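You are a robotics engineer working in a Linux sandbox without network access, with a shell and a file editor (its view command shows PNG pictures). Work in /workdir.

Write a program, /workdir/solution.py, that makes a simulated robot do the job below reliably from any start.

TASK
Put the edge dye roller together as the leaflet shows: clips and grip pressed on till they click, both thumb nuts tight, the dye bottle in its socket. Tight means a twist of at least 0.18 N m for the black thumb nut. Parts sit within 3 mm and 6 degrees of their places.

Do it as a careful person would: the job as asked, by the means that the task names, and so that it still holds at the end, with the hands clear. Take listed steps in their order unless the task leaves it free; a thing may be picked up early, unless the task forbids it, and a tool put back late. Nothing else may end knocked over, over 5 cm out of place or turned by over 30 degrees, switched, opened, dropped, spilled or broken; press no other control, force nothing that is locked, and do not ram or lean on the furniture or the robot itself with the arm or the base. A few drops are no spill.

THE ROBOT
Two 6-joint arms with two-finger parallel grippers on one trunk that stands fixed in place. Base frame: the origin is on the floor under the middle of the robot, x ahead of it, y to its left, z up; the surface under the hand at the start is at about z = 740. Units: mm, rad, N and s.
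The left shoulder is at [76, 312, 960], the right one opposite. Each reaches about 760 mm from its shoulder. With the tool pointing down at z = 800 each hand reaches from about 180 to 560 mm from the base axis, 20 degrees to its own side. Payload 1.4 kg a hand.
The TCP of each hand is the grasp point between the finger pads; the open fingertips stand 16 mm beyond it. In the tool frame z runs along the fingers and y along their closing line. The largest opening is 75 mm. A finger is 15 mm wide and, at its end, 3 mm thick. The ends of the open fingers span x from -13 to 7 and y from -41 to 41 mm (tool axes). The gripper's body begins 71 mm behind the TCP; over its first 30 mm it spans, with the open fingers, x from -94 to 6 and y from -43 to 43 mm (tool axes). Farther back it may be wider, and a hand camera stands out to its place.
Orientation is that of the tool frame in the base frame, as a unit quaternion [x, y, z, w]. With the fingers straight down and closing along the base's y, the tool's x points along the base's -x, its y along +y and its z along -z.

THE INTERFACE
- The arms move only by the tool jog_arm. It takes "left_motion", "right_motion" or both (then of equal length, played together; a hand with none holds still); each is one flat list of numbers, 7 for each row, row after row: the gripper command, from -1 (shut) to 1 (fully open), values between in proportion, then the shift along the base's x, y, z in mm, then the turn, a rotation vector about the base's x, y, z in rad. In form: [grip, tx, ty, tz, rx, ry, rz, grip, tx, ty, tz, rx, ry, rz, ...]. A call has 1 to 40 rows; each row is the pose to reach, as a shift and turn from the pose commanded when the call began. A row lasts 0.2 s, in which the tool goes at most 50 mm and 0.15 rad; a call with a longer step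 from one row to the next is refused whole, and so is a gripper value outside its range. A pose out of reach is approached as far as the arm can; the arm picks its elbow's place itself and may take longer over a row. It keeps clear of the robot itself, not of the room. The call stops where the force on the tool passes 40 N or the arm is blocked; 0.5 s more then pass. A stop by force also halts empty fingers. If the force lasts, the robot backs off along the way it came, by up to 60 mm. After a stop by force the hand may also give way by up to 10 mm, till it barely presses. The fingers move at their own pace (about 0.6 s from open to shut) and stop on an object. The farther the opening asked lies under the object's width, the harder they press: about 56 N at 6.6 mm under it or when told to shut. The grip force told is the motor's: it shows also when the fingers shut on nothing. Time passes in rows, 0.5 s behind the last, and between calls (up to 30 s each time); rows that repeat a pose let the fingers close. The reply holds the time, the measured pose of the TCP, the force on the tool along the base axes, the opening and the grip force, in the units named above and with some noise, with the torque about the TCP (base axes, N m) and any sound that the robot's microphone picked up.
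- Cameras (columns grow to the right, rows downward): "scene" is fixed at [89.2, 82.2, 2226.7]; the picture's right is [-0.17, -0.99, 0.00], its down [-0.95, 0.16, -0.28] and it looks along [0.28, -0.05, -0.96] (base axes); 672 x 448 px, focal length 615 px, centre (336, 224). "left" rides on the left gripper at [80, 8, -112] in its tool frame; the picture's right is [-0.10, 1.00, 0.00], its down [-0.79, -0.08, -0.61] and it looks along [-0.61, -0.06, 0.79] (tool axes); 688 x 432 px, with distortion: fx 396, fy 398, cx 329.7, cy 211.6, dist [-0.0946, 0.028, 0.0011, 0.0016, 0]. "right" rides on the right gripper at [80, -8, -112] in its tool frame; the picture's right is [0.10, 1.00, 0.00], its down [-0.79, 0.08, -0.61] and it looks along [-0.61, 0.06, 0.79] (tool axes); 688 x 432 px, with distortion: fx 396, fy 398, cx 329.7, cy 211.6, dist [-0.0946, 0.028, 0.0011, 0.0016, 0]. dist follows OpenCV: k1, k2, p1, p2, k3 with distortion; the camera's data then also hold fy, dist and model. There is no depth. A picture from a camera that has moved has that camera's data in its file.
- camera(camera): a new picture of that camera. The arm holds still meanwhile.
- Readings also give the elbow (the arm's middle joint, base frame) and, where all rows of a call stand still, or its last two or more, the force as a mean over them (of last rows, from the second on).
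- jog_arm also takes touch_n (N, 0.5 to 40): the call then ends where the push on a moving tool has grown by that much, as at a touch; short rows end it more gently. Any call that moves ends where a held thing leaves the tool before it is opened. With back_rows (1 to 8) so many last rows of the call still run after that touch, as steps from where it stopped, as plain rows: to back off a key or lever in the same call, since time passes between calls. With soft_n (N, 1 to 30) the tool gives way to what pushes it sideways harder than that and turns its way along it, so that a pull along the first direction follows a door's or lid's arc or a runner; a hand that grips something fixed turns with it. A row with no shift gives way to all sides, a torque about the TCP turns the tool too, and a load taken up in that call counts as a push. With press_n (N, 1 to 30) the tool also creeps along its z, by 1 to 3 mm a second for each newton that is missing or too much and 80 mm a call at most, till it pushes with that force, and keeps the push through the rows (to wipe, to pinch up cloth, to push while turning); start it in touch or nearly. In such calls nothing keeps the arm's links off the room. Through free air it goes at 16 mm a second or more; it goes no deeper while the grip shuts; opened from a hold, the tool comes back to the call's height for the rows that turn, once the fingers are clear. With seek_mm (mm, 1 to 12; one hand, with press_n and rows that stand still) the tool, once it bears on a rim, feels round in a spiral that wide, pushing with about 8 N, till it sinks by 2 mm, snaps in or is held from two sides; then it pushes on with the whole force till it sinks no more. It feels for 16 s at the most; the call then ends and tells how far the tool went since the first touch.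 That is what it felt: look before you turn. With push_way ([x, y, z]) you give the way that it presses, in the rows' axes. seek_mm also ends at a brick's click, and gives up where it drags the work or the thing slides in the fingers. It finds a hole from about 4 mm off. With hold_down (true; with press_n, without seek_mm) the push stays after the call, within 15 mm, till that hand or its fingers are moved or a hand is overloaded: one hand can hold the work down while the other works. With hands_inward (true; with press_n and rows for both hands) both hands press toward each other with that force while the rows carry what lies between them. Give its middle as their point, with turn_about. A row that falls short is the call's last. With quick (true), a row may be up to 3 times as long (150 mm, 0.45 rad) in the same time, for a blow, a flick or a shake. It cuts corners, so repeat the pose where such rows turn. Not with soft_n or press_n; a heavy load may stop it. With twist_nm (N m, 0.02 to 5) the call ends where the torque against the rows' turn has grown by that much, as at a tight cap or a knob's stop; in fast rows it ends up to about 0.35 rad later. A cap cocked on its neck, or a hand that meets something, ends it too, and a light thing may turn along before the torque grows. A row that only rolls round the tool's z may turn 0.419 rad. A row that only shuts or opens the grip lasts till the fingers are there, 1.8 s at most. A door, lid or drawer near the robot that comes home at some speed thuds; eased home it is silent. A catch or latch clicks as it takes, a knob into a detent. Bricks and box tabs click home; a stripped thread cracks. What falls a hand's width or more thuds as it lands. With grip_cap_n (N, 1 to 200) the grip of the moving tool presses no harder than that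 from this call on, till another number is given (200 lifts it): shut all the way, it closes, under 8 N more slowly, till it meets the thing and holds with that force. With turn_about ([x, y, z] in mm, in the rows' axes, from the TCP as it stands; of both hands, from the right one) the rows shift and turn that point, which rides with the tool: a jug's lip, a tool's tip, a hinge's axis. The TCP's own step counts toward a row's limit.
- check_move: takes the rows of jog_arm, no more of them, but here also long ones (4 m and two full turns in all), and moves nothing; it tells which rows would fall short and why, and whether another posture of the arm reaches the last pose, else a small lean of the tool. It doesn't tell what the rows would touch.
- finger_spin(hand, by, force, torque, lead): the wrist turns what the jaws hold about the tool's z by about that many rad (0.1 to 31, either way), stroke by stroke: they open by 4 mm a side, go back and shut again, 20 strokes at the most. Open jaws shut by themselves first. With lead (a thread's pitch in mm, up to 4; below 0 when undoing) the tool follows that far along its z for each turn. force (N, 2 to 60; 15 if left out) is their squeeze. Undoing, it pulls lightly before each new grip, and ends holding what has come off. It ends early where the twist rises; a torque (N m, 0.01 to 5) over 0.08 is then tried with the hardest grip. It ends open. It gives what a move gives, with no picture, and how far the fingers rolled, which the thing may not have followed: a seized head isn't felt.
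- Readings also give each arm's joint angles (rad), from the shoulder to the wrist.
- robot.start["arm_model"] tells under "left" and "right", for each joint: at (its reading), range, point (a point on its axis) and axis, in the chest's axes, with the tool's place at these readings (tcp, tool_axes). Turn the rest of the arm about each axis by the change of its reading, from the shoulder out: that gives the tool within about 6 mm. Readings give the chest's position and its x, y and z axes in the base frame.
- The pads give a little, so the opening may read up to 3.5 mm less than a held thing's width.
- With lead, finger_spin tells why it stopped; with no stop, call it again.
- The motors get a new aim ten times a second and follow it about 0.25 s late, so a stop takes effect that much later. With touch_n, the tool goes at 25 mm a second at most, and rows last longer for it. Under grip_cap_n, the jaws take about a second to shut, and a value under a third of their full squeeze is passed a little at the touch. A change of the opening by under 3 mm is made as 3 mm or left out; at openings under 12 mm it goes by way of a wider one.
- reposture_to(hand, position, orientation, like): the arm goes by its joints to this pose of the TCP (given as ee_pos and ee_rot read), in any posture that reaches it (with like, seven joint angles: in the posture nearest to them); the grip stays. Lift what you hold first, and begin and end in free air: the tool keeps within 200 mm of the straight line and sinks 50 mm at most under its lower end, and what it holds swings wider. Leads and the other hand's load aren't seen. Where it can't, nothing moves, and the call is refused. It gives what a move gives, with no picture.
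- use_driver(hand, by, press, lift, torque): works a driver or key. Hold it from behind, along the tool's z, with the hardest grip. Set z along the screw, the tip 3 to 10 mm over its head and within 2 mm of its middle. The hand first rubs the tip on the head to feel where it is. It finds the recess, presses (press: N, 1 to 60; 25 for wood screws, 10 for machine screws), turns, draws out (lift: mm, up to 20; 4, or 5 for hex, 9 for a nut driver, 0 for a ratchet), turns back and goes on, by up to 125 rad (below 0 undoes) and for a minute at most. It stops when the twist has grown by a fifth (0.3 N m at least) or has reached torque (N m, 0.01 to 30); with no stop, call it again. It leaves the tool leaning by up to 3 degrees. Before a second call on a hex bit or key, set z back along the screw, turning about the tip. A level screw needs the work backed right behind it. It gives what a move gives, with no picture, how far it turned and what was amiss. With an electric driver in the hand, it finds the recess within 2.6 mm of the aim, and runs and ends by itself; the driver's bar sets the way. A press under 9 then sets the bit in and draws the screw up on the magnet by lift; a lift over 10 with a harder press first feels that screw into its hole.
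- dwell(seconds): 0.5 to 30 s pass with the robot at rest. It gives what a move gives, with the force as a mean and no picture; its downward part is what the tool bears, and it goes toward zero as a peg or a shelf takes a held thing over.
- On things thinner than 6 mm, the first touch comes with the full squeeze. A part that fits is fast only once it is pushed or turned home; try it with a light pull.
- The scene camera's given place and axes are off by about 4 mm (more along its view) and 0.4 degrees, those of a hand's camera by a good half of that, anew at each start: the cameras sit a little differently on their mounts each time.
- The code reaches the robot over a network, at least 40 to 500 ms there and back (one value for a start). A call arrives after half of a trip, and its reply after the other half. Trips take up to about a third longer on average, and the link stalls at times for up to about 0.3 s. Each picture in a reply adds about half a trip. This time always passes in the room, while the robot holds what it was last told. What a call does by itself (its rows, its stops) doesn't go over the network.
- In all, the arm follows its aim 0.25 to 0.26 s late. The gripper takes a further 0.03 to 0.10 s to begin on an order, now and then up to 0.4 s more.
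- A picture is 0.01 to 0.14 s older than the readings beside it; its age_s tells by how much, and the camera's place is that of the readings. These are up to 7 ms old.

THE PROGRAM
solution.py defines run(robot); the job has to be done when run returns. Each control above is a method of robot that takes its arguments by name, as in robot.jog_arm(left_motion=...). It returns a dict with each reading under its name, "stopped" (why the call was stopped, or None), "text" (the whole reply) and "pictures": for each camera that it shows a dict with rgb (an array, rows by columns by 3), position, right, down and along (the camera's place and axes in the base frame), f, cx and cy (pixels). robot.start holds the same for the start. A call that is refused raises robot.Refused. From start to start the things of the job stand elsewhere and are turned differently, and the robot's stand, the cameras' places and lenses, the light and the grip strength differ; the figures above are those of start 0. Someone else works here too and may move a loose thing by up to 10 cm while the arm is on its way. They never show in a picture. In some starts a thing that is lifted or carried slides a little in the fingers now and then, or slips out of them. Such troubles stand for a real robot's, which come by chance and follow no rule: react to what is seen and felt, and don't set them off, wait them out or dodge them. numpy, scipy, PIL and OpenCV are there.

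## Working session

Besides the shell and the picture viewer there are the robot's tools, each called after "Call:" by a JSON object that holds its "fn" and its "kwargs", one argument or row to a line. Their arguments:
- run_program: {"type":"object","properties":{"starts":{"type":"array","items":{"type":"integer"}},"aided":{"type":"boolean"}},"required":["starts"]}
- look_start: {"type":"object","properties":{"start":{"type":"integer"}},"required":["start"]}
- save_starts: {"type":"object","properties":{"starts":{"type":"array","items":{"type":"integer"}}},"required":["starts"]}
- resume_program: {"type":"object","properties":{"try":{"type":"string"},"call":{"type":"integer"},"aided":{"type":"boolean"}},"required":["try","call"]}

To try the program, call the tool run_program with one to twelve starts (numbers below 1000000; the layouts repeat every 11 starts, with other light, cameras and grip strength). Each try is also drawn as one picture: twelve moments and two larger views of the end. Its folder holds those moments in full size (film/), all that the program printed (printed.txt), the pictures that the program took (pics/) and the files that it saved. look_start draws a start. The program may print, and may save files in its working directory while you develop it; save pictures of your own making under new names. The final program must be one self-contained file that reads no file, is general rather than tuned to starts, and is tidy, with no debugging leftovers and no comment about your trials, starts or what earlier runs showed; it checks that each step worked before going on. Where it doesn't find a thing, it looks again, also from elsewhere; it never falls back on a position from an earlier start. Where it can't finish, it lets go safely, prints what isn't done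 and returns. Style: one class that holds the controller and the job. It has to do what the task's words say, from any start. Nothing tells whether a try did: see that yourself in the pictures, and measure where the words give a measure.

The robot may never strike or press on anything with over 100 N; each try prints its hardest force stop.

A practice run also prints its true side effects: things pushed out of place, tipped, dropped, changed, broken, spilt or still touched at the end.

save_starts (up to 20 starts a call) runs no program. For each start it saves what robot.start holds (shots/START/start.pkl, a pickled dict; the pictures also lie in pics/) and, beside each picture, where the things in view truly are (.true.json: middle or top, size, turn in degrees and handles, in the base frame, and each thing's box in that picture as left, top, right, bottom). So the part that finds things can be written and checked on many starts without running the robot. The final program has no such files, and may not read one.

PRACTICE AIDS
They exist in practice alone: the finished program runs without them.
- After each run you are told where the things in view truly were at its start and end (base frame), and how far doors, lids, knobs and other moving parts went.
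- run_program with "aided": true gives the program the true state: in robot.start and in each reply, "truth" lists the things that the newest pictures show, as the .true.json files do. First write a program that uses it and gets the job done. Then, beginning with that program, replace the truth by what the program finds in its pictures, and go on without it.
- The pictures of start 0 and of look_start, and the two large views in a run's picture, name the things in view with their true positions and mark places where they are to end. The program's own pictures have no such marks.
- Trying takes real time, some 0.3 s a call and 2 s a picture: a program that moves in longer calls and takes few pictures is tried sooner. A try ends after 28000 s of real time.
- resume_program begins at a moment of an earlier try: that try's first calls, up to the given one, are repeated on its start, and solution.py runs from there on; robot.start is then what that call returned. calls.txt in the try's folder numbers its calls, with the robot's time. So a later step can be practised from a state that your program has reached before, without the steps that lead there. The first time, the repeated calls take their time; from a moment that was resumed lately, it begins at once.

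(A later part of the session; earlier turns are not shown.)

```bash
cd /workdir; cat src/a_geom.py src/b_parts.py
```

```text
from functools import cache
from itertools import product
from types import SimpleNamespace as Record

import cv2
import numpy as np
from scipy.ndimage import gaussian_filter1d
from scipy.spatial import ConvexHull
from scipy.spatial.transform import Rotation

X, Y, Z = np.eye(3)
inv = np.linalg.inv
norm = np.linalg.norm
rad = np.radians


# ---------------------------------------------------------------- geometry

def unit(v):
    return np.asarray(v, float) / (norm(v, axis=-1, keepdims=True) + 1e-12)


def rot(vector):
    return cv2.Rodrigues(np.array(vector, float))[0]


def turn(axis, degrees):
    return rot(np.asarray(axis) * rad(degrees))


def rotvec(R):
    return Rotation.from_matrix(R[:3, :3]).as_rotvec()


def frame(p=(0, 0, 0), R=None):
    M = np.eye(4)
    M[:3, 3] = p
    if R is not None:
        M[:3, :3] = R
    return M


def carry(M, points):
    return np.asarray(points, float) @ M[:3, :3].T + M[:3, 3]


def shifted(M, by):
    return frame(M[:3, 3] + by, M[:3, :3])


def nudged(M, twist):
    """M turned about its own origin by twist[3:] and shifted by twist[:3] (outer axes)."""
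    return frame(M[:3, 3] + twist[:3], rot(twist[3:]) @ M[:3, :3])


def gap(A, B):
    """The twist that takes pose B to pose A."""
    return np.r_[A[:3, 3] - B[:3, 3], rotvec(A[:3, :3] @ B[:3, :3].T)]


def lever(offset):
    """Carries a twist over to a point that lies offset from its own."""
    A = np.eye(6)
    A[:3, 3:] = np.cross(np.eye(3), offset).T
    return A


def in_axes(R):
    return np.kron(np.eye(2), R[:3, :3])


def doubt(shift, lift, tilt, yaw):
    """A covariance of a pose, from mm sideways and upward and degrees of tilt and yaw."""
    return np.diag(np.square([shift, shift, lift, rad(tilt), rad(tilt), rad(yaw)]))


def distance(A, B):
    """How far apart two poses are, a radian counting as 300 mm."""
    twist = gap(A, B)
    return max(norm(twist[:3]), 300 * norm(twist[3:]))


def heading(v):
    return np.degrees(np.arctan2(v[1], v[0]))


def angle(a, b):
    return np.degrees(np.arccos(np.clip(unit(a) @ unit(b), -1, 1)))


def swing(a, b):
    """The shortest turn that takes direction a to direction b."""
    return turn(unit(np.cross(a, b)), angle(a, b))


# ---------------------------------------------------------------- shapes
# A shape is a union of convex solids, with points sampled along its edges.

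TONES = dict(table=(200, 200, 190), green=(52, 95, 70), wood=(170, 120, 66), red=(175, 48, 43),
             black=(45, 45, 47), blue=(40, 78, 155), brass=(175, 130, 25), cream=(200, 197, 182),
             brown=(52, 32, 28), white=(200, 200, 205), steel=(np.nan,) * 3)


def hull(corners, tone, step=3.0, edges=True):
    corners = np.array(corners, float)
    planes = np.unique(ConvexHull(corners).equations.round(4) + 0.0, axis=0)
    on = np.abs(corners @ planes[:, :3].T + planes[:, 3]) < 0.03
    rows = []
    for i in range(len(planes) if edges else 0):
        for j in range(i):
            both = corners[on[:, i] & on[:, j]]
            if len(both) == 2:
                n = max(1, round(norm(both[1] - both[0]) / step))
                for s in (np.arange(n) + 0.5) / n:
                    rows.append([both[0] + s * (both[1] - both[0]), unit(both[1] - both[0]),
                                 planes[i, :3], planes[j, :3]])
    middle = corners.mean(axis=0)
    return Record(planes=planes, corners=corners, tone=tone, rows=np.reshape(rows, (-1, 4, 3)), hole=False,
                  middle=middle, radius=norm(corners - middle, axis=1).max())


def box(xs, ys, zs, tone, step=3.0, edges=True):
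    return hull([(x, y, z) for x in xs for y in ys for z in zs], tone, step, edges)


def rod(centre, axis, span, radius, tone, step=3.0, hole=False):
    """A cylinder, or a cone where two radii are given; a hole shows its rims and hides nothing."""
    u = unit(np.cross(axis, Y if abs(axis[2]) > 0.9 else Z))
    v = np.cross(axis, u)
    radii = np.broadcast_to(radius, 2)
    ends = [np.array(centre, float) + s * axis for s in span]

    def spoke(a):
        return np.cos(a) * u + np.sin(a) * v

    def side(a):
        return unit(spoke(a) + axis * (radii[0] - radii[1]) / (span[1] - span[0]))

    rows = []
    for end, r, sign in zip(ends, radii, (-1, 1)):
        for a in np.linspace(0, 2 * np.pi, max(12, round(2 * np.pi * r / step)), endpoint=False):
            rows.append([end + r * spoke(a), spoke(a + np.pi / 2), sign * axis, -side(a) if hole else side(a)])
    n = max(2, round((span[1] - span[0]) / step))
    for a in np.arange(0 if hole else 30) * np.pi / 15:
        p, q = (end + r * spoke(a) for end, r in zip(ends, radii))
        for s in (np.arange(n) + 0.5) / n:
            rows.append([p + s * (q - p), unit(q - p), side(a - np.pi / 30), side(a + np.pi / 30)])
    corners = [end + r * spoke(a) for end, r in zip(ends, radii) for a in np.arange(12) * np.pi / 6]
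    solid = hull(corners, tone, edges=False)
    solid.rows, solid.hole = np.array(rows), hole
    return solid


def set_off(solid, by):
    planes = np.c_[solid.planes[:, :3], solid.planes[:, 3] - solid.planes[:, :3] @ by]
    return Record(planes=planes, corners=solid.corners + by, tone=solid.tone, middle=solid.middle + by,
                  radius=solid.radius)


def depth_in(solid, points):
    return -(points @ solid.planes[:, :3].T + solid.planes[:, 3]).max(axis=-1)


def shape(*parts):
    """Joins solids and drops the edges that the union hides or smooths over."""
    solids = [s for s in parts if not s.hole]
    rows, tones = [], []
    for part in parts:
        p, _, n1, n2 = part.rows.transpose(1, 0, 2)
        keep = np.ones(len(p), bool)
        if not part.hole:
            others = [s for s in solids if s is not part]
            alike = [s for s in others if s.tone == part.tone]

            def inside(a, b, among):
                return sum((depth_in(s, p + 0.2 * (a * n1 + b * n2)) > 0 for s in among), np.zeros(len(p))) > 0

            keep = ~inside(1, 1, others) | (inside(1, -1, others) != inside(-1, 1, others))
            keep &= inside(1, 1, others) | ~(inside(1, -1, alike) | inside(-1, 1, alike))
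        rows.append(part.rows[keep])
        tones += [TONES[part.tone]] * keep.sum()
    corners = np.concatenate([s.corners for s in solids])
    middle = (corners.min(axis=0) + corners.max(axis=0)) / 2
    return Record(solids=solids, rows=np.concatenate(rows), tones=np.reshape(tones, (-1, 3)), corners=corners,
                  middle=middle, radius=norm(corners - middle, axis=1).max())


def first_hits(items, eye, points):
    """Where the rays from eye through points first meet the placed shapes: fraction of the way, and tone."""
    rays = points - eye
    reach = np.full(len(points), np.inf)
    tones = np.tile(np.array(TONES['table'], float), (len(points), 1))
    for form, pose in items:
        start, local = (eye - pose[:3, 3]) @ pose[:3, :3], rays @ pose[:3, :3]
        ways = unit(local)

        def passing(ball):
            to = ball.middle - start
            return np.flatnonzero(to @ to - (ways @ to) ** 2 < ball.radius ** 2)

        for solid in form.solids if len(passing(form)) else ():
            near = passing(solid)
            if not len(near):
                continue
            slope = local[near] @ solid.planes[:, :3].T + 1e-12
            t = -(solid.planes[:, :3] @ start + solid.planes[:, 3]) / slope
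            enter = np.where(slope < 0, t, 0).max(axis=1)
            hit = (enter < np.where(slope > 0, t, np.inf).min(axis=1)) & (enter < reach[near])
            reach[near[hit]] = enter[hit]
            tones[near[hit]] = TONES[solid.tone]
    return reach, tones


# ---------------------------------------------------------------- pictures

def project(picture, camera, points):
    """Pixels and depths of points, seen from the camera pose."""
    c = carry(inv(camera), points)
    depth = np.maximum(c[..., 2], 1.0)
    x, y = np.clip(c[..., 0] / depth, -1.5, 1.5), np.clip(c[..., 1] / depth, -1.5, 1.5)
    k1, k2, p1, p2, k3 = picture.get('dist', np.zeros(5))
    r2 = x * x + y * y
    gain = 1 + r2 * (k1 + r2 * (k2 + r2 * k3))
    u = x * gain + 2 * p1 * x * y + p2 * (r2 + 2 * x * x)
    v = y * gain + p1 * (r2 + 2 * y * y) + 2 * p2 * x * y
    pixels = np.stack([u * picture['f'] + picture['cx'], v * picture.get('fy', picture['f']) + picture['cy']], -1)
    return pixels, c[..., 2]


def sight(picture, camera, pixels):
    """Unit rays through pixels."""
    K = np.array([[picture['f'], 0, picture['cx']], [0, picture.get('fy', picture['f']), picture['cy']], [0, 0, 1]])
    flat = cv2.undistortPoints(np.reshape(pixels, (-1, 1, 2)).astype(float), K,
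                               np.array(picture.get('dist', np.zeros(5)), float))[:, 0]
    return unit(np.c_[flat, np.ones(len(flat))] @ camera[:3, :3].T)


def given_camera(picture):
    axes = np.array([picture['right'], picture['down'], picture['along']]).T
    return frame(picture['position'], Rotation.from_matrix(axes).as_matrix())


def in_frame(picture, pixels, depth, border=3):
    height, width = picture['rgb'].shape[:2]
    return (depth > 30) & (pixels > border).all(-1) & (pixels < (width - border, height - border)).all(-1)


def outline(picture, camera, form, pose, scene, border=3):
    """The edge points of a placed shape that the camera should see, and the colour step due at each."""
    eye = camera[:3, 3]
    p = carry(pose, form.rows[:, 0])
    along, n1, n2 = (form.rows[:, k] @ pose[:3, :3].T for k in (1, 2, 3))
    way = unit(eye - p)
    f1, f2 = (n1 * way).sum(1), (n2 * way).sum(1)
    rim = f1 * f2 < 0
    pixels, depth = project(picture, camera, p)
    crease = (f1 > 0.06) & (f2 > 0.06) & ((n1 * n2).sum(1) < 0.9)
    end_on = np.abs((along * way).sum(1)) > 0.97
    k = np.flatnonzero((rim | crease) & in_frame(picture, pixels, depth, border) & ~end_on)
    across = unit(np.cross(along[k], way[k]))
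    across *= np.sign((across * (n1 + n2)[k]).sum(1, keepdims=True) + 1e-9)
    beside = np.where(rim[k], depth[k] * 1.2 / picture['f'], 0)
    reach, tones = first_hits(scene, eye, p[k] + across * beside[:, None])
    clear = (1 - reach) * depth[k] < np.where(rim[k], 2.2, 0.7)
    due = np.where(rim[k, None], tones - form.tones[k], np.nan)
    k, across, due = k[clear], across[clear], due[clear]
    run = unit(project(picture, camera, p[k] + 0.5 * along[k])[0] - pixels[k])
    normal = run[:, ::-1] * (1, -1)
    step = ((project(picture, camera, p[k] + 0.1 * across)[0] - pixels[k]) * normal).sum(1, keepdims=True) * 10
    return Record(points=p[k], pixels=pixels[k], normal=normal * np.sign(step), due=due, rim=rim[k],
                  tones=form.tones[k], gain=across * np.abs(step))


def edge_marks(picture, line, span, count=5):
    """For each outline point the likeliest edges within span pixels across it: offsets and strengths."""
    offsets = np.arange(-span - 3, span + 3.01, 0.5)
    grid = line.pixels[:, None] + offsets[None, :, None] * line.normal[:, None]
    run = (line.normal[:, ::-1] * (1, -1))[:, None]
    strips = [cv2.remap(picture['levels'], (grid + s * run).astype(np.float32), None, cv2.INTER_LINEAR,
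                        borderMode=cv2.BORDER_REPLICATE) for s in (-1.3, 0, 1.3)]
    colours = sum(strips) / 3
    slope = gaussian_filter1d(colours, 1.3, axis=1, order=1) * 2
    askew = norm(gaussian_filter1d(strips[2] - strips[0], 1.3, axis=1), axis=2) / 2.6
    contrast = np.nan_to_num(norm(line.due, axis=1))[:, None]
    known = contrast > 45
    size = norm(slope, axis=2)
    alike = (slope * unit(np.nan_to_num(line.due))[:, None]).sum(2) / (size + 1e-6)
    fits = np.where(known, np.clip(0.25 + 1.5 * alike, 0.03, 1), 1)
    floor = 1.5 + 0.025 * colours.mean(axis=2) + 0.025 * contrast * known
    a, b, c = size[:, :-2], size[:, 1:-1], size[:, 2:]
    strength = np.where((b > a) & (b >= c) & (np.abs(offsets[1:-1]) <= span),
                        (fits * size ** 2 / (size ** 2 + floor ** 2 + 5 * askew ** 2))[:, 1:-1], 0)
    where = offsets[1:-1] + 0.25 * np.clip((a - c) / np.minimum(a - 2 * b + c, -1e-6), -1, 1)
    best = np.argsort(-strength, axis=1)[:, :count]
    return np.take_along_axis(where, best, 1), np.take_along_axis(strength, best, 1)


def support(where, strength, moved, blur):
    """How well marks lie on an outline that was moved across itself, and each mark's share in that."""
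    near = strength * np.exp(-0.5 * ((where - moved[:, None]) / blur) ** 2)
    total = near.sum(1) + 0.12
    return near.max(1), near / total[:, None]


def best_shift(J, where, strength, root, mean, span, rng):
    """The parameter change (prior: mean, and root of the covariance) that lays an outline on marks within span.

    Returns the change and the information that the picture gives about it."""
    A = J @ root
    rest = J @ mean
    worth = min(1.0, 6.0 / np.sqrt(len(J)))

    def settle(e):
        for blur in (1.8, 1.4, 1.1, 0.9, 0.8, 0.7):
            share = support(where, strength, A @ e + rest, blur)[1]
            w = share.sum(1) * worth / blur ** 2
            aim = (share * where).sum(1) / (share.sum(1) + 1e-9) - rest
            e = np.linalg.solve((A.T * w) @ A + np.eye(6), A.T @ (w * aim))
        fit = support(where, strength, A @ e + rest, 1.0)[0]
        return worth * np.log(fit + 0.2).sum() - 0.5 * e @ e, e, w

    def scattered(seeds, count, pixels):
        scatter = np.linalg.cholesky(inv(A.T @ A / len(A) * 6 / pixels ** 2 + np.eye(6)))
        steps = rng.normal(size=(count * len(seeds), 6)) * rng.uniform(0.4, 1.3, (count * len(seeds), 1))
        return np.r_[seeds, np.repeat(seeds, count, axis=0) + steps @ scatter.T]

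    kept = here = np.linalg.solve(root, -mean)[None]
    if span > 5:
        bins = np.arange(-span - 6, span + 6, 0.5)
        few = rng.permutation(len(J))[:240]
        for count, pixels, blur, keep in ((1800, span * 0.7, max(1.8, span / 6), 40),
                                          (30, span * 0.3, max(1.5, span / 9), 20), (30, span * 0.15, 1.2, 4)):
            tries = scattered(kept, count, pixels)
            table = np.log(0.2 + (strength[few, :, None] * np.exp(
                -0.5 * ((where[few, :, None] - bins) / blur) ** 2)).max(1))
            at = np.clip((tries @ A[few].T + rest[few] - bins[0]) * 2 + 0.5, 0, len(bins) - 1).astype(int)
            score = table[np.arange(len(few)), at].mean(1) * len(J) * worth - 0.5 * (tries ** 2).sum(1)
            kept = tries[np.argsort(-score)[:keep]]
        kept = np.r_[here, kept]
    _, e, w = max(map(settle, kept), key=lambda r: r[0])
    return root @ e + mean, (J.T * w) @ J

# ---------------------------------------------------------------- the kit
# Each part is described as it sits in the finished roller, in the base's axes.

TABLE = 740.0
ORIGIN = np.zeros(3)
SIDES = (-1, 1)
LEVEL = np.eye(3)


def pinch(point, axis, width, face, cost=0.0):
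    """Two opposite faces for the pads: where to aim, the closing line, and the faces' extent (low, high)."""
    return Record(point=np.array(point, float), axis=axis, width=width, face=np.array(face, float), cost=cost)


def kind(name, parts, seats=(), pinches=(), rests=(LEVEL,), falls=(), fold=1, axis=Z, weight=0.0, entry=0.0, way=-Z):
    """rests: ways to set it down; falls: other ways it may lie; fold: order of its symmetry about axis;
    entry: its travel along way from the first touch to its seat."""
    form = shape(*parts)
    return Record(name=name, form=form, seats=[frame(p) for p in seats], pinches=pinches, rests=rests, falls=falls,
                  axis=axis, round=fold > 2,
                  spins=np.array([frame(R=turn(axis, 360 * k / fold)) for k in range(fold)]), weight=weight,
                  entry=entry, way=way, middle=form.middle, radius=form.radius, riders=(), laden=form, grasps=None)


def base_solids():
    solids = [box((-79.6, 79.6), (-99.8, 99.8), (0, 11.3), 'green', 4),
              rod((30.2, 78.2, 0), Z, (11.3, 27.6), 20.4, 'green'),
              rod((30.2, 78.2, 0), Z, (11.3, 27.6), 16.5, 'green', hole=True)]
    for s in SIDES:
        y, wall = 36.5 * s, (11.3, 25.3)
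        solids += [box((62.7 * s, 77.7 * s), (-13.6, 39.7), (11.3, 67.4), 'green'),
                   rod((70 * s, 28, 0), Z, (67.4, 87.1), 2.6, 'steel', 2),
                   box((49.2 * s, 52.9 * s), (-19.7, 19.7), (11.3, 16.8), 'green'),
                   box((-12, 12), (99.8 * s, 122.2 * s), (0, 2.9), 'steel')]
        for t in SIDES:
            solids += [box((-49.7, 49.7), (y + 5.5 * t, y + 9.4 * t), wall, 'green'),
                       box((45.7 * t, 49.7 * t), (y - 5.5, y + 5.5), wall, 'green')]
    return solids


BASE = kind('base', base_solids())
PARTS_BOARD = kind('parts board', [
    box((-85, 85), (-145, 145), (0, 8.3), 'wood', 5),
    *[box((-65, 5), (y + 5.5 * s, y + 11.3 * s), (8.3, 20), 'wood', 5) for y in (25, -35) for s in SIDES],
    *[box((60 + 3 * s, 60 + 9 * s), (y - 4, y + 4), (8.3, 19), 'wood', 5) for y in (15, -45) for s in SIDES],
    *[box((x, x + 10), (-120, -100), (8.3, 17), 'wood', 5) for x in (-70, -50, 0, 20)]])
ROLLER_REST = kind('roller rest', [
    box((-90, 90), (-150, 150), (0, 8.3), 'wood', 5),
    *[box((40.4 * s, 50 * s), (-145, -20.4), (8.3, 20.2), 'wood', 5) for s in SIDES],
    *[box((-50 + 5 * s, -50 + 18 * s), (y - 4, y + 4), (8.3, 44), 'wood', 5) for y in (55, 135) for s in SIDES],
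    *[box((40 + 13 * s, 40 + 17 * s), (117, 146), (8.3, 14), 'wood', 5) for s in SIDES]])
TROUGH = kind('trough', [
    box((-46, 46), (-24, 24), (0, 2), 'cream'),
    *[box((-47.8, 47.8), (24 * s, 25.8 * s), (0, 27.6), 'cream') for s in SIDES],
    *[box((46 * s, 47.8 * s), (-24, 24), (0, 27.6), 'cream') for s in SIDES]],
    seats=[(0, 0, 12)], fold=2, weight=0.4, entry=14,
    pinches=[pinch((0, 0, 23), Y, 52, ((-48, 0, 0), (48, 0, 28))),
             *[pinch((47 * s, 0, 21), X, 2, ((47 * s, -24, 2), (47 * s, 24, 28)), 3) for s in SIDES],
             pinch((0, 25, 21), Y, 2, ((-46, 25, 2), (46, 25, 28)), 3)])
CHEEK = kind('cheek', [
    box(xs, (-5, 5), (0, top), 'steel', 2) for xs, top in
    (((-45, -12.9), 46), ((-12.9, -3.3), 32), ((-3.3, 22.7), 46), ((22.7, 29), 30), ((29, 45), 46))],
    seats=[(0, -36.5, 12), (0, 36.5, 12)], weight=1.1, entry=14,
    pinches=[pinch((4, 0, 39), Y, 10, ((-3, 0, 0), (22, 0, 46)))])
ROLLER = kind('roller', [
    rod(ORIGIN, Y, (-9.8, 9.8), 27.9, 'brass'), rod(ORIGIN, Y, (-63.4, 46.2), 4, 'steel', 2),
    *[rod((0, 28 * s, 0), Y, (-2.3, 2.3), 6.4, 'steel', 2) for s in SIDES]],
    seats=[(-8, 0, 48)], fold=24, axis=Y, weight=4.0, entry=16.5,
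    pinches=[pinch((0, 0, 16), Y, 20, ((-14, 0, 5), (14, 0, 26)))])
WIPER = kind('wiper', [box((-2.5, 2.5), (-46, 46), (0, 15), 'black', 2),
                       box((-2.5, 2.5), (-13.5, 13.5), (15, 24), 'black', 2)],
             seats=[(25.9, 0, 42)], fold=2, weight=0.1, entry=16,
             pinches=[pinch((0, 0, 19), X, 5, ((0, -13, 0), (0, 13, 24))),
                      pinch((0, 0, 20), Y, 27, ((-2.5, 0, 15), (2.5, 0, 24)), 0.5)])
CLIP = kind('clip', [box((-13.8, 13.8), (-6.8, 6.8), (6, 14), 'red', 1.5),
                     box((-3.7, 3.7), (-3.9, 3.9), (0, 6), 'red', 1.5)],
            seats=[(-8, -36.5, 52), (-8, 36.5, 52)], fold=2, weight=0.05, entry=6,
            rests=(LEVEL, turn(X, 180), turn(X, 90)), falls=(turn(Y, 90), turn(Y, 28)),
            pinches=[pinch((0, 0, 10), Y, 14, ((-14, 0, 6), (14, 0, 14))),
                     pinch((0, 0, 10), X, 28, ((0, -7, 6), (0, 7, 14)), 0.3)])
GRIP = kind('grip', [rod(ORIGIN, Y, (-9.8, 9.8), 16, 'black', 2),
                     rod(ORIGIN, Y, (-4, 9.8), 4.2, 'black', 1.5, hole=True)],
            seats=[(-8, -60, 48)], fold=24, axis=Y, weight=0.2, entry=14, way=Y,
            rests=(LEVEL, turn(X, 90), turn(X, -90)),
            pinches=[pinch(ORIGIN, X, 32, ((0, -10, -2), (0, 10, 2)))])
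PLATE = kind('plate', [
    *[box(xs, ys, (0, 4.8), 'steel') for xs, ys in (((-80, 80), (-29, -23.6)), ((-80, 80), (1.5, 29)),
                                                    ((-80, -31.4), (-23.6, 1.5)), ((15, 80), (-23.6, 1.5)))],
    *[rod((70 * s, 17, 0), Z, (0, 4.8), 3.8, 'steel', 1.5, hole=True) for s in SIDES]],
    seats=[(0, 11, 68)], weight=3.0, entry=19.5, pinches=[pinch((0, 0, 2.5), Y, 58, ((-80, 0, 0), (80, 0, 5)))])
FENCE = kind('fence', [
    box((-80, 80), (-13.5, 13.5), (0, 3.8), 'blue'), box((-35.6, 35.6), (-13.5, -8.6), (3.8, 20), 'blue'),
    *[rod((70 * s, 1.5, 0), Z, (0, 3.8), 3.8, 'blue', 1.5, hole=True) for s in SIDES]],
    seats=[(0, 26.5, 73)], weight=0.4, entry=14.5, pinches=[pinch((0, -11, 13), Y, 5, ((-35, -11, 4), (35, -11, 20)))])
NUT = kind('nut', [rod(ORIGIN, Z, (12.6, 24.6), 13.7, 'black', 2), rod(ORIGIN, Z, (0, 12.6), 9.15, 'steel', 2),
                   rod(ORIGIN, Z, (0, 24.6), 3.1, 'black', 1.5, hole=True)],
           seats=[(-70, 28, 77), (70, 28, 77)], fold=24, weight=0.3, entry=10.5,
           rests=(LEVEL, turn(X, 180), turn(X, 90)), falls=(turn(X, 70),),
           pinches=[pinch((0, 0, 19), Y, 27, ((-3, 0, 12.6), (3, 0, 25)))])
BOTTLE = kind('bottle', [
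    rod(ORIGIN, Z, span, radius, tone) for span, radius, tone in
    (((0, 19.8), 16, 'brown'), ((19.8, 54.5), 16, 'white'), ((54.5, 59), 16, 'brown'), ((59, 69.2), (16, 8.8), 'brown'),
     ((69.2, 80.6), 8.8, 'white'), ((80.6, 97), (4.1, 1.8), 'white'))],
    seats=[(30.2, 78.2, 12)], fold=24, weight=0.6, entry=15.6, rests=(LEVEL, turn(X, 90)),
    pinches=[pinch((0, 0, z), Y, 32, ((-2, 0, 2), (2, 0, 59))) for z in (50, 36)])

STEPS = (TROUGH, CHEEK, ROLLER, WIPER, CLIP, GRIP, PLATE, FENCE, NUT, BOTTLE)
FIXTURES = (BASE, PARTS_BOARD, ROLLER_REST)
LOOSE = (BOTTLE, TROUGH, NUT, CLIP)


def stow(board, *riders):
    """Tells which parts lie ready on a board, and where."""
    forms = [(board.form, ORIGIN)] + [(sort.form, np.array(place, float)) for sort, place in riders]
    board.riders = riders
    board.laden = Record(solids=[set_off(solid, place) for form, place in forms for solid in form.solids],
                         rows=np.concatenate([form.rows + np.outer((1, 0, 0, 0), place) for form, place in forms]),
                         tones=np.concatenate([form.tones for form, _ in forms]),
                         middle=board.middle, radius=board.radius)


stow(PARTS_BOARD, (CHEEK, (-30, 25, 9)), (CHEEK, (-30, -35, 9)), (WIPER, (60, -15, 9)))
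stow(ROLLER_REST, (ROLLER, (-50, 95, 41)), (GRIP, (40, 131, 25)), (PLATE, (0, -51, 21)), (FENCE, (0, -125, 21)))


def lowest(form, pose):
    return carry(pose, form.corners)[:, 2].min()


def resting(sort, R, place):
    """The pose of a part turned by R, with its middle over place and its lowest point at place's height."""
    pose = frame(place - R @ sort.middle, R)
    return shifted(pose, Z * (place[2] - lowest(sort.form, pose)))


def nearest_spin(sort, pose, other):
    """Of the poses that look the same as this one, the one that is turned most like the other."""
    same = pose @ sort.spins
    return same[np.argmax((same[:, :3, :3] * other[:3, :3]).sum(axis=(1, 2)))]


def stances(sort, step, fallen=True):
    """The distinct orientations in which a part can lie on a level surface, step degrees apart."""
    if not sort.seats:
        return [turn(Z, yaw) for yaw in np.arange(-48, 49, step)]
    found = []
    for R in sort.rests + sort.falls * fallen:
        period = 360 / len(sort.spins) if abs((R @ sort.axis)[2]) > 0.99 else 360
        found += [turn(Z, yaw) @ R for yaw in np.arange(0, period - 1e-6, step)]
    return found
```

```bash
cd /workdir; cat src/c_arm.py src/d_see.py
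```

```text
# ---------------------------------------------------------------- the arm and its hand

DOWN = np.diag([-1.0, 1.0, -1.0])
UPPER_ARM, FOREARM, WRIST_LINK, ELBOW_BEND, SHOULDER_OUT = 264.0, 252.24, 74.0, 0.2402, 20.0
WRIST_TO_TCP = np.array([44.0, 0.0, 166.3])
LIMITS = np.array([(-1.6, 1.6), (-0.6, 1.9), (0.42, 2.8), (-1.5, 1.5), (-1.5, 1.5), (-2.03, 2.03)])
STIFFNESS = np.array([80.0, 80.0, 80.0, 10.0, 10.0, 10.0])
DRAG = np.array([3.5, -8.0, 8.0, 6.0, -5.0, 5.0]) * 1e-3
FLAW_DOUBT = np.square(np.r_[[rad(1.9)] * 6, [rad(2.4)] * 4, [2.2] * 3, [rad(0.7)] * 3, [1.9 / 300] * 9,
                             [1.0] * 3, [rad(0.2)] * 3])
FLAWS = len(FLAW_DOUBT)
TRUNK_FRONT = 200.0
WIDEST = 75.0
FINGERTIP = 16.0
LEAN_STEP = 7.5


def forward(shoulder, q):
    a, b, t = q[1], q[1] + q[2] - ELBOW_BEND, q[1] + q[2] + q[3]
    out = SHOULDER_OUT + UPPER_ARM * np.sin(a) + FOREARM * np.sin(b) + WRIST_LINK * np.sin(t)
    up = UPPER_ARM * np.cos(a) + FOREARM * np.cos(b) + WRIST_LINK * np.cos(t)
    R = rot(Z * q[0]) @ rot(Y * (t - np.pi)) @ rot(X * q[4]) @ rot(Z * q[5]) @ DOWN
    return frame(shoulder + (out * np.cos(q[0]), out * np.sin(q[0]), up) + R @ WRIST_TO_TCP, R)


def inverse(shoulder, poses):
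    """Joint angles for tool poses, and the room left to the nearest limit (negative: out of reach)."""
    R = poses[..., :3, :3]
    wrist = poses[..., :3, 3] - R @ WRIST_TO_TCP - shoulder
    az = np.arctan2(wrist[..., 1], wrist[..., 0])
    c, s = np.cos(az), np.sin(az)
    across = c[..., None] * R[..., 1, :] - s[..., None] * R[..., 0, :]
    t = np.pi + np.arctan2(-c * R[..., 0, 2] - s * R[..., 1, 2], -R[..., 2, 2])
    out = np.hypot(wrist[..., 0], wrist[..., 1]) - SHOULDER_OUT - WRIST_LINK * np.sin(t)
    up = wrist[..., 2] - WRIST_LINK * np.cos(t)
    stretch = (out ** 2 + up ** 2 - UPPER_ARM ** 2 - FOREARM ** 2) / (2 * UPPER_ARM * FOREARM)
    bend = np.arccos(np.clip(stretch, -1, np.cos(LIMITS[2, 0] - ELBOW_BEND)))
    a = np.arctan2(out, up) - np.arctan2(FOREARM * np.sin(bend), UPPER_ARM + FOREARM * np.cos(bend))
    q = np.stack([az, a, bend + ELBOW_BEND, t - a - bend - ELBOW_BEND, np.arcsin(np.clip(across[..., 2], -1, 1)),
                  np.arctan2(-across[..., 0], across[..., 1])], -1)
    room = np.minimum(q - LIMITS[:, 0], LIMITS[:, 1] - q)
    room[..., 2] = np.minimum(LIMITS[2, 1] - q[..., 2], (np.cos(LIMITS[2, 0] - ELBOW_BEND) - stretch) * 2)
    camera = poses[..., 0, 3] + R[..., 0, :] @ (80.0, 0.0, -112.0)
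    nearest = np.minimum(camera, wrist[..., 0] + shoulder[0] + 20)
    height = np.minimum(poses[..., 2, 3] + R[..., 2, :] @ (80.0, 0.0, -112.0), wrist[..., 2] + shoulder[2])
    return q, np.minimum(room.min(-1), np.maximum(nearest - TRUNK_FRONT, height - 1020) / 150)


def jacobian(shoulder, q):
    here = forward(shoulder, q)
    outward, across = np.array([np.cos(q[0]), np.sin(q[0]), 0]), np.array([-np.sin(q[0]), np.cos(q[0]), 0])
    a, b, t = q[1], q[1] + q[2] - ELBOW_BEND, q[1] + q[2] + q[3]
    links = [SHOULDER_OUT * outward] + [size * (np.sin(lean) * outward + np.cos(lean) * Z)
                                        for size, lean in ((UPPER_ARM, a), (FOREARM, b), (WRIST_LINK, t))]
    pivots = shoulder + np.cumsum([np.zeros(3), *links, np.zeros(3)], axis=0)
    axes = np.array([Z, across, across, across, np.sin(t) * Z - np.cos(t) * outward, -here[:3, 2]])
    return np.r_[np.cross(axes, here[:3, 3] - pivots).T, axes.T]


def joint_flaws(shoulder, pose):
    J = jacobian(shoulder, inverse(shoulder, pose)[0])
    return np.c_[J, J[:, 1:5] * J[2, 1:5] / 1000]


@cache
def mid_flaws(*shoulder):
    middle = np.add(shoulder, (340, -50 * np.sign(shoulder[1]), -110))
    return middle, joint_flaws(np.array(shoulder), frame(middle, aimed(0, 10, 0))) * np.repeat((1, 0), 3)[:, None]


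def flaw_basis(shoulder, pose):
    """How the true tool pose departs from the read one: by the joints' offsets and sag, by a shift and turn of the
    whole arm, by a warp of its space, and by what is left over here and now."""
    middle, there = mid_flaws(*shoulder)
    warp = np.kron(pose[:3, 3] - middle, np.eye(6, 3))
    return np.c_[joint_flaws(shoulder, pose) - there, np.eye(6), warp, np.eye(6)]


def within_reach(shoulder, pose):
    """The pose, moved level toward or away from the shoulder as far as it takes to reach it."""
    outward = unit((pose[:3, 3] - shoulder) * (1, 1, 0))
    tries = np.array([shifted(pose, outward * s * side) for s in range(0, 120, 4) for side in SIDES])
    return tries[np.argmax(np.minimum(inverse(shoulder, tries)[1], 0.02))]


def eased(length, pace):
    """Fractions of a move, one a row, that speed up to pace mm a row and slow down again."""
    for count in range(1, 200):
        steps = np.minimum(np.minimum(np.arange(count) + 1, count - np.arange(count)) * pace / 3, pace)
        if steps.sum() >= length:
            break
    return np.cumsum(steps) / steps.sum()


def line_to(start, end, pace):
    return [nudged(start, gap(end, start) * s) for s in eased(distance(start, end), pace)]


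def aimed(azimuth, pitch, roll):
    return turn(Z, azimuth) @ turn(Y, -pitch) @ turn(Z, roll) @ DOWN


def finger_shape(side):
    """The part of a finger that the hand's camera sees, with its pad in the plane y = 0."""
    knee = [(7.05, 0.06, -11), (7.05, 7.54, -11), (-29.5, 0.9, -11), (-29.5, 2.9, -11)]
    tip = [(x, y, 16.1) for x in (-5.4, 6.9) for y in (0.06, 2.84)]
    root = [(7.5, 0.06, -50), (7.5, 23.4, -50), (-40.2, 0.9, -30), (-40.2, 2.9, -30)]
    form = shape(hull(np.array(tip + knee) * (1, side, 1), 'black', 1.5),
                 hull(np.array(knee + root) * (1, side, 1), 'black', 3))
    x, z = form.rows[:, 0, 0], form.rows[:, 0, 2]
    seen = (z > -45) & ((z > -27) | (x > 0))
    form.rows, form.tones = form.rows[seen], form.tones[seen]
    return form


FINGERS = {side: finger_shape(side) for side in SIDES}
KNUCKLES = {side: shape(hull(np.array([(x, y, z) for x, z in ((8, -46), (8, -75), (-100, -75), (-100, -40), (-60, -30),
                                                              (-40, -22)) for y in (-0.5, 25 if z < -39 else 6)])
                             * (1, side, 1), 'black', edges=False)) for side in SIDES}
PALM = shape(box((-100, 10), (-64, 64), (-100, -60), 'black', edges=False))


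def hand_items(tool, opening):
    """The hand as placed shapes that can hide things from its camera."""
    return [(PALM, tool)] + [(forms[side], tool @ frame((0, side * opening / 2, 0)))
                             for side in SIDES for forms in (FINGERS, KNUCKLES)]


def along_line(corners, step):
    corners = np.array(corners, float)
    return np.concatenate([np.linspace(a, b, int(norm(b - a) / step) + 2) for a, b in zip(corners, corners[1:])])


def lattice(low, high, step):
    axes = [np.linspace(a, b, int((b - a) / step + 0.999) + 1) for a, b in zip(low, high)]
    return np.stack(np.meshgrid(*axes), -1).reshape(-1, 3)


FINGER_SKIN = np.concatenate([
    along_line([(7, 0, -20), (7, 0, 16), (-5.4, 0, 16), (-30, 0, -10)], 3.5),
    along_line([(7, 7.5, -11), (7, 2.9, 16), (-5.4, 2.9, 16), (-30, 5, -10)], 3.5),
    along_line([(7, 7.5, -11), (8, 24, -52), (9, 24, -70)], 6), along_line([(7, 0, -20), (9, 0, -60)], 8),
    along_line([(-30, 2, -10), (-48, 3, -23), (-68, 4, -33), (-102, 5, -41), (-102, 24, -56), (8, 24, -52)], 7),
    along_line([(-30, 7, -11), (-50, 20, -42)], 7), along_line([(-12, 6, -4), (-20, 21, -45)], 7)])
HAND_SKIN = np.concatenate([
    lattice((-100, -48, -62), (12, 48, -62), 20), lattice((12, -48, -95), (12, 48, -75), 20),
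    lattice((-100, -48, -95), (-100, 48, -95), 20), along_line([(-10, 0, -114), (70, 0, -114)], 9),
    lattice((66, -24, -138), (106, 24, -100), 14), lattice((-90, -45, -215), (0, 45, -125), 45)])


def skin(opening):
    """Points on the hand's outside, in the tool frame."""
    return np.concatenate([(FINGER_SKIN + Y * opening / 2) * (1, side, 1) for side in SIDES] + [HAND_SKIN])


def on_pad(points):
    """Whether points, given in the tool frame, lie within a pad's outline."""
    x, z = points[..., 0], points[..., 2]
    return (x < 6.5) & (z < 15.5) & (z > -14) & (x > z - 20.5)


def grasp(sort, p, pose):
    """A tool pose in a part's frame, with the middle of the pads' hold and a cost for how weak that is."""
    face = lattice(*p.face, 1.5)
    held = face[on_pad(carry(inv(pose), face))]
    extent = np.sqrt(held.var(axis=0).sum()) if len(held) > 3 else 0.0
    points = carry(pose, np.r_[skin(p.width + 3), skin(p.width + 10)])
    points = points[norm(points - sort.middle, axis=1) < sort.radius + 2]
    free = extent > 1.7 and not any((depth_in(solid, points) > -1.2).any() for solid in sort.form.solids)
    return Record(pose=pose, pinch=p, spot=held.mean(axis=0) if len(held) else p.point,
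                  cost=p.cost + (3.5 / extent) ** 2 if free else np.inf)


def grasps_of(sort):
    """All grasps of a part; those that follow each other differ by one step of lean about the closing line."""
    if sort.grasps is None:
        sort.grasps = []
        for p, depth, flip, lean in product(sort.pinches, (1, 3, 5.5, 8.5, 12.5), SIDES, np.arange(0, 360, LEAN_STEP)):
            z = turn(p.axis, lean) @ -Z
            R = np.array([np.cross(p.axis * flip, z), p.axis * flip, z]).T
            sort.grasps.append(grasp(sort, p, frame(p.point - R @ (0.5, 0, FINGERTIP - depth), R)))
    return sort.grasps


# ---------------------------------------------------------------- free space
# What stands on the table is kept as a map of heights, one cell a square millimetre.

MAP_CORNER, MAP_SIZE = np.array([130, -840]), (800, 1680)
MARGINS = (1, 2, 4, 8)


def height_maps(items):
    """The heights of placed shapes, grown by each of MARGINS."""
    tops = np.full(MAP_SIZE, TABLE, np.float32)
    for form, pose in items:
        for solid in form.solids:
            corners = carry(pose, solid.corners)[:, :2] - MAP_CORNER
            (x0, y0), (x1, y1) = (np.clip(np.round(c), 0, MAP_SIZE).astype(int)
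                                  for c in (corners.min(axis=0), corners.max(axis=0) + 1))
            normals = solid.planes[:, :3] @ pose[:3, :3].T
            offsets = solid.planes[:, 3] - normals @ pose[:3, 3]
            x, y = np.arange(x0, x1)[:, None] + MAP_CORNER[0], np.arange(y0, y1) + MAP_CORNER[1]
            top, bottom = np.full((2, x1 - x0, y1 - y0), np.inf) * np.reshape((1, -1), (2, 1, 1))
            for n, d in zip(normals, offsets):
                z = -(n[0] * x + n[1] * y + d) / (n[2] if abs(n[2]) > 1e-4 else 1e-4)
                top, bottom = (top, np.maximum(bottom, z)) if n[2] < -1e-4 else (np.minimum(top, z), bottom)
            tops[x0:x1, y0:y1] = np.maximum(tops[x0:x1, y0:y1], np.where(top > bottom, top, 0))
    return [cv2.dilate(tops, cv2.getStructuringElement(cv2.MORPH_ELLIPSE, (2 * m + 1,) * 2)) + m for m in MARGINS]


def height_at(heights, points):
    cells = np.clip(np.round(points[..., :2] - MAP_CORNER), 0, np.subtract(MAP_SIZE, 1)).astype(np.int32)
    return heights[cells[..., 0], cells[..., 1]]


def clearance(maps, poses, points):
    """For each pose the widest of MARGINS that the points, riding with it, keep from everything; else 0."""
    room = np.zeros(len(poses))
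    for first in range(0, len(poses), 500):
        left = np.arange(first, min(first + 500, len(poses)))
        block = poses[left].astype(np.float32)
        placed = points.astype(np.float32) @ block[:, :3, :3].transpose(0, 2, 1) + block[:, None, :3, 3]
        for margin, heights in zip(MARGINS, maps):
            free = (placed[..., 2] >= height_at(heights, placed)).all(axis=1)
            left, placed = left[free], placed[free]
            room[left] = margin
    return room


# ---------------------------------------------------------------- finding and measuring shapes

WORK_AREA = np.array([(220.0, -700.0), (800.0, 700.0)])


def on_level(picture, camera, pixels, height):
    rays = sight(picture, camera, pixels)
    return camera[:3, 3] + rays * ((height - camera[2, 3]) / np.minimum(rays[:, 2], -0.02))[:, None]


def white_balance(picture, camera):
    """Gains that give the table top its usual colour."""
    spots = lattice((*WORK_AREA[0], TABLE), (*WORK_AREA[1], TABLE), 8)
    pixels, depth = project(picture, camera, spots)
    u, v = pixels[in_frame(picture, pixels, depth)].astype(int).T
    colours = picture['rgb'][v, u].astype(float)
    low, high = np.percentile(colours.min(axis=1), (72, 92))
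    table = colours[(colours.min(axis=1) >= low) & (colours.min(axis=1) <= high)]
    return (TONES['table'] / table.mean(axis=0)).astype(np.float32)


def likeness(colours, tones):
    """How well colours pass for tones in some light, shade or gloss, from 0 to 1."""
    tones = np.asarray(tones, np.float32)
    size = norm(tones, axis=-1)
    gloss = colours.min(axis=-1) - tones.min(axis=-1) * colours.max(axis=-1) / tones.max(axis=-1)
    colours = colours - np.clip(gloss, 0, 30)[..., None]
    along = (colours * tones).sum(-1) / size
    near = np.clip(along, 0.45 * size, 1.25 * size + 45)
    off = (colours * colours).sum(-1) - 2 * near * along + near * near
    return np.exp(-0.5 * off / (9 + 0.09 * near) ** 2)


def agreement(picture, line, where, strength, moved):
    """How well a picture bears out an outline, in edges and in colour, from 0 to 1."""
    fit = support(where, strength, moved, 1.0)[0]
    known = np.nan_to_num(norm(line.due, axis=1)) > 45
    inner = line.pixels + (moved[:, None] - 2.2) * line.normal
    colours = cv2.remap(picture['levels'], inner[None].astype(np.float32), None, cv2.INTER_LINEAR)[0]
    fit[known] *= 0.3 + 0.7 * likeness(colours[known], line.tones[known])
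    weight = np.where(line.rim, 1.0, 0.35)
    return fit @ weight / (weight.sum() + 5)


def align(picture, camera, form, expected, spread, others, rng, seed=None):
    """Lays a shape on its edges, coarse to fine, given its expected pose and that pose's covariance.

    seed: a pose that is about right in the picture. Gives the pose, the information gained and the agreement;
    None if the shape is out of sight."""
    root = np.linalg.cholesky(spread)
    pose, left_open = expected, spread
    if seed is not None:
        sight_line = carry(seed, form.middle) - camera[:3, 3]
        sideways = np.cross(np.eye(3), unit(sight_line)) @ lever(seed[:3, :3] @ form.middle)[:3]
        pose, left_open = seed, inv(inv(spread) + sideways.T @ sideways / (1 + form.radius / 40) ** 2)
    line = outline(picture, camera, form, pose, others + [(form, pose)])
    if len(line.points) < 12:
        return None
    J = np.c_[line.gain, np.cross(line.points - pose[:3, 3], line.gain)]
    span = np.clip(3 * np.percentile(np.sqrt((J @ left_open * J).sum(1)), 75), 4, 60)
    for _ in range(7):
        scale = min(1.0, 16 / span)
        shown = rescaled(picture, scale) if scale < 1 else picture
        line = outline(shown, camera, form, pose, others + [(form, pose)])
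        if len(line.points) < 12:
            return None
        J = np.c_[line.gain, np.cross(line.points - pose[:3, 3], line.gain)]
        where, strength = edge_marks(shown, line, round(span * scale))
        change, information = best_shift(J, where, strength, root, gap(expected, pose), span * scale, rng)
        pose, moved = nudged(pose, change), J @ change
        if span <= 5 and np.percentile(np.abs(moved), 90) < 1.2:
            break
        span = max(4, span / 3, min(span / 1.5, np.percentile(np.abs(moved), 90) / scale))
    return Record(pose=pose, information=information, agreement=agreement(shown, line, where, strength, moved))


def rescaled(picture, scale):
    levels = cv2.resize(picture['levels'], None, fx=scale, fy=scale,
                        interpolation=cv2.INTER_AREA if scale < 1 else cv2.INTER_CUBIC)
    return dict(picture, rgb=levels, levels=levels, f=picture['f'] * scale, fy=picture.get('fy', picture['f']) * scale,
                cx=(picture['cx'] + 0.5) * scale - 0.5, cy=(picture['cy'] + 0.5) * scale - 0.5)


def covered(picture, camera, items, grow):
    """A mask of the pixels that placed shapes cover."""
    mask = np.zeros(picture['rgb'].shape[:2], np.uint8)
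    for form, pose in items:
        for solid in form.solids:
            pixels, depth = project(picture, camera, carry(pose, solid.corners))
            if (depth > 5).sum() >= 3:
                cv2.fillConvexPoly(mask, cv2.convexHull(pixels[depth > 5].round().astype(np.int32)), 1)
    return cv2.dilate(mask, np.ones((2 * grow + 1,) * 2, np.uint8)) > 0


def edge_responses(picture, hidden, pad):
    """A function that gives, for a direction (0 to 11) and the tone on the inner side, where edges of that sort lie."""
    levels = cv2.GaussianBlur(picture['levels'], (0, 0), 0.7)
    gx, gy = (cv2.Sobel(levels, cv2.CV_32F, *order) / 8 for order in ((1, 0), (0, 1)))
    xx, xy, yy = (gx * gx).sum(2), (gx * gy).sum(2), (gy * gy).sum(2)
    floor = (1.5 + 0.02 * levels.mean(axis=2)) ** 2

    @cache
    def alike(tone):
        return likeness(levels, tone)

    def widened(edge):
        return cv2.GaussianBlur(cv2.dilate(edge, np.ones((3, 3), np.uint8)), (0, 0), 0.8)

    @cache
    def response(direction, tone, stands_out):
        c, s = np.cos(direction * np.pi / 6), np.sin(direction * np.pi / 6)
        edge = (np.float32(c * c - s * s) * (xx - yy) + np.float32(4 * c * s) * xy) / (xx + yy + floor)
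        inner, outer = (np.roll(alike(tone), (round(k * s), round(k * c)), (0, 1)) if tone else 1 for k in (2, -2))
        if stands_out:
            edge = widened((0.25 + 0.75 * np.maximum(edge, 0)) * (0.05 + 0.95 * inner) * (1 - 0.85 * outer))
        else:
            edge = widened(np.maximum(edge, 0) * (0.05 + 0.95 * inner)) * (1 - widened(np.maximum(-edge, 0)))
        return np.pad(np.where(hidden, np.float32(0.12), edge), pad, constant_values=0.12)

    return response


def scan(picture, camera, sort, turns, low, high, floor, hiding):
    """Slides a part's outlines over the stretch of table from low to high; gives (score, pose), best first.

    turns: the orientations to try; floor: the height it would rest on; hiding: placed shapes in front of it."""
    centre = np.r_[(low + high) / 2, floor]
    away = norm(centre - camera[:3, 3])
    scale = float(np.clip((14 + sort.radius / 5) * away / (sort.radius * picture['f']), 0.15, 2.2))
    small, pad = rescaled(picture, scale), 200
    response = edge_responses(small, covered(small, camera, hiding, 2), pad)
    size = np.array(small['rgb'].shape[1::-1])
    tiles = np.ceil((high - low) / (0.3 * away)).astype(int)
    half = np.r_[(high - low) / tiles / 2, 0]
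    found = []
    for index in np.ndindex(*tiles):
        place = np.r_[low, floor] + half * (2 * np.r_[index, 0] + 1)
        aloft = place + Z * sort.middle[2]
        window, depth = project(small, camera, aloft + half * [(a, b, 0) for a in SIDES for b in SIDES])
        (u0, v0), (u1, v1) = (np.clip(w, 0, size).astype(int) for w in (window.min(axis=0), window.max(axis=0) + 1))
        if depth.min() < 60 or u1 - u0 < 3 or v1 - v0 < 3:
            continue
        for R in turns:
            pose = resting(sort, R, place)
            middle = carry(pose, sort.middle)
            line = outline(small, camera, sort.laden, pose, [(sort.laden, pose)], border=-pad)
            offsets = np.clip(np.round(line.pixels - project(small, camera, middle)[0]), -pad, pad).astype(int) + pad
            directions = np.round(np.arctan2(*line.normal.T[::-1]) * 6 / np.pi).astype(int) % 12
            known = np.nan_to_num(norm(line.due, axis=1)) > 45
            total, weights = np.zeros((v1 - v0, u1 - u0), np.float32), 1e-6
            for k in np.linspace(0, len(offsets) - 1, min(len(offsets), 40 + int(sort.radius / 2))).astype(int):
                tone = () if np.isnan(line.tones[k, 0]) else tuple(line.tones[k])
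                edges = response(directions[k] % (12 if tone else 6), tone, known[k])
                weight = 1.0 if line.rim[k] else 0.4
                total += np.float32(weight) * edges[v0 + offsets[k, 1]:, u0 + offsets[k, 0]:][:v1 - v0, :u1 - u0]
                weights += weight
            for _ in range(2):
                v, u = np.unravel_index(total.argmax(), total.shape)
                spot = on_level(small, camera, (u0 + u, v0 + v), middle[2])[0]
                found.append((total[v, u] / weights, shifted(pose, spot - middle)))
                cv2.circle(total, (int(u), int(v)), 10, 0, -1)
    return sorted(found, key=lambda f: -f[0])


def distinct(found, sort, count, apart, turned=np.inf):
    """The first few of scored poses that differ in place, or in the way their axes lie, from those before."""
    kept = []
    for score, pose in found:
        if len(kept) < count and all(
                norm(carry(pose, sort.middle) - carry(other, sort.middle)) > apart
                or norm(rotvec(nearest_spin(sort, pose, other)[:3, :3] @ other[:3, :3].T)) > rad(turned)
                for _, other in kept):
            kept.append((score, pose))
    return kept


def fitted_mount(picture, mount, opening, rng):
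    """A hand camera's true pose on its tool, from where the open fingers show."""
    items = [(FINGERS[side], frame((0, side * opening / 2, 0))) for side in SIDES]
    fitted = mount
    for span in (24, 8, 5):
        lines = [outline(picture, fitted, *item, items) for item in items]
        J = np.concatenate([-np.c_[e.gain, np.cross(e.points - fitted[:3, 3], e.gain)][e.rim] for e in lines])
        where, strength = (np.concatenate([marks[e.rim] for marks, e in zip(both, lines)])
                           for both in zip(*[edge_marks(picture, e, span) for e in lines]))
        root = np.sqrt(doubt(3, 3, 0.3, 0.3))
        fitted = nudged(fitted, best_shift(J, where, strength, root, gap(mount, fitted), span, rng)[0])
    return fitted
```

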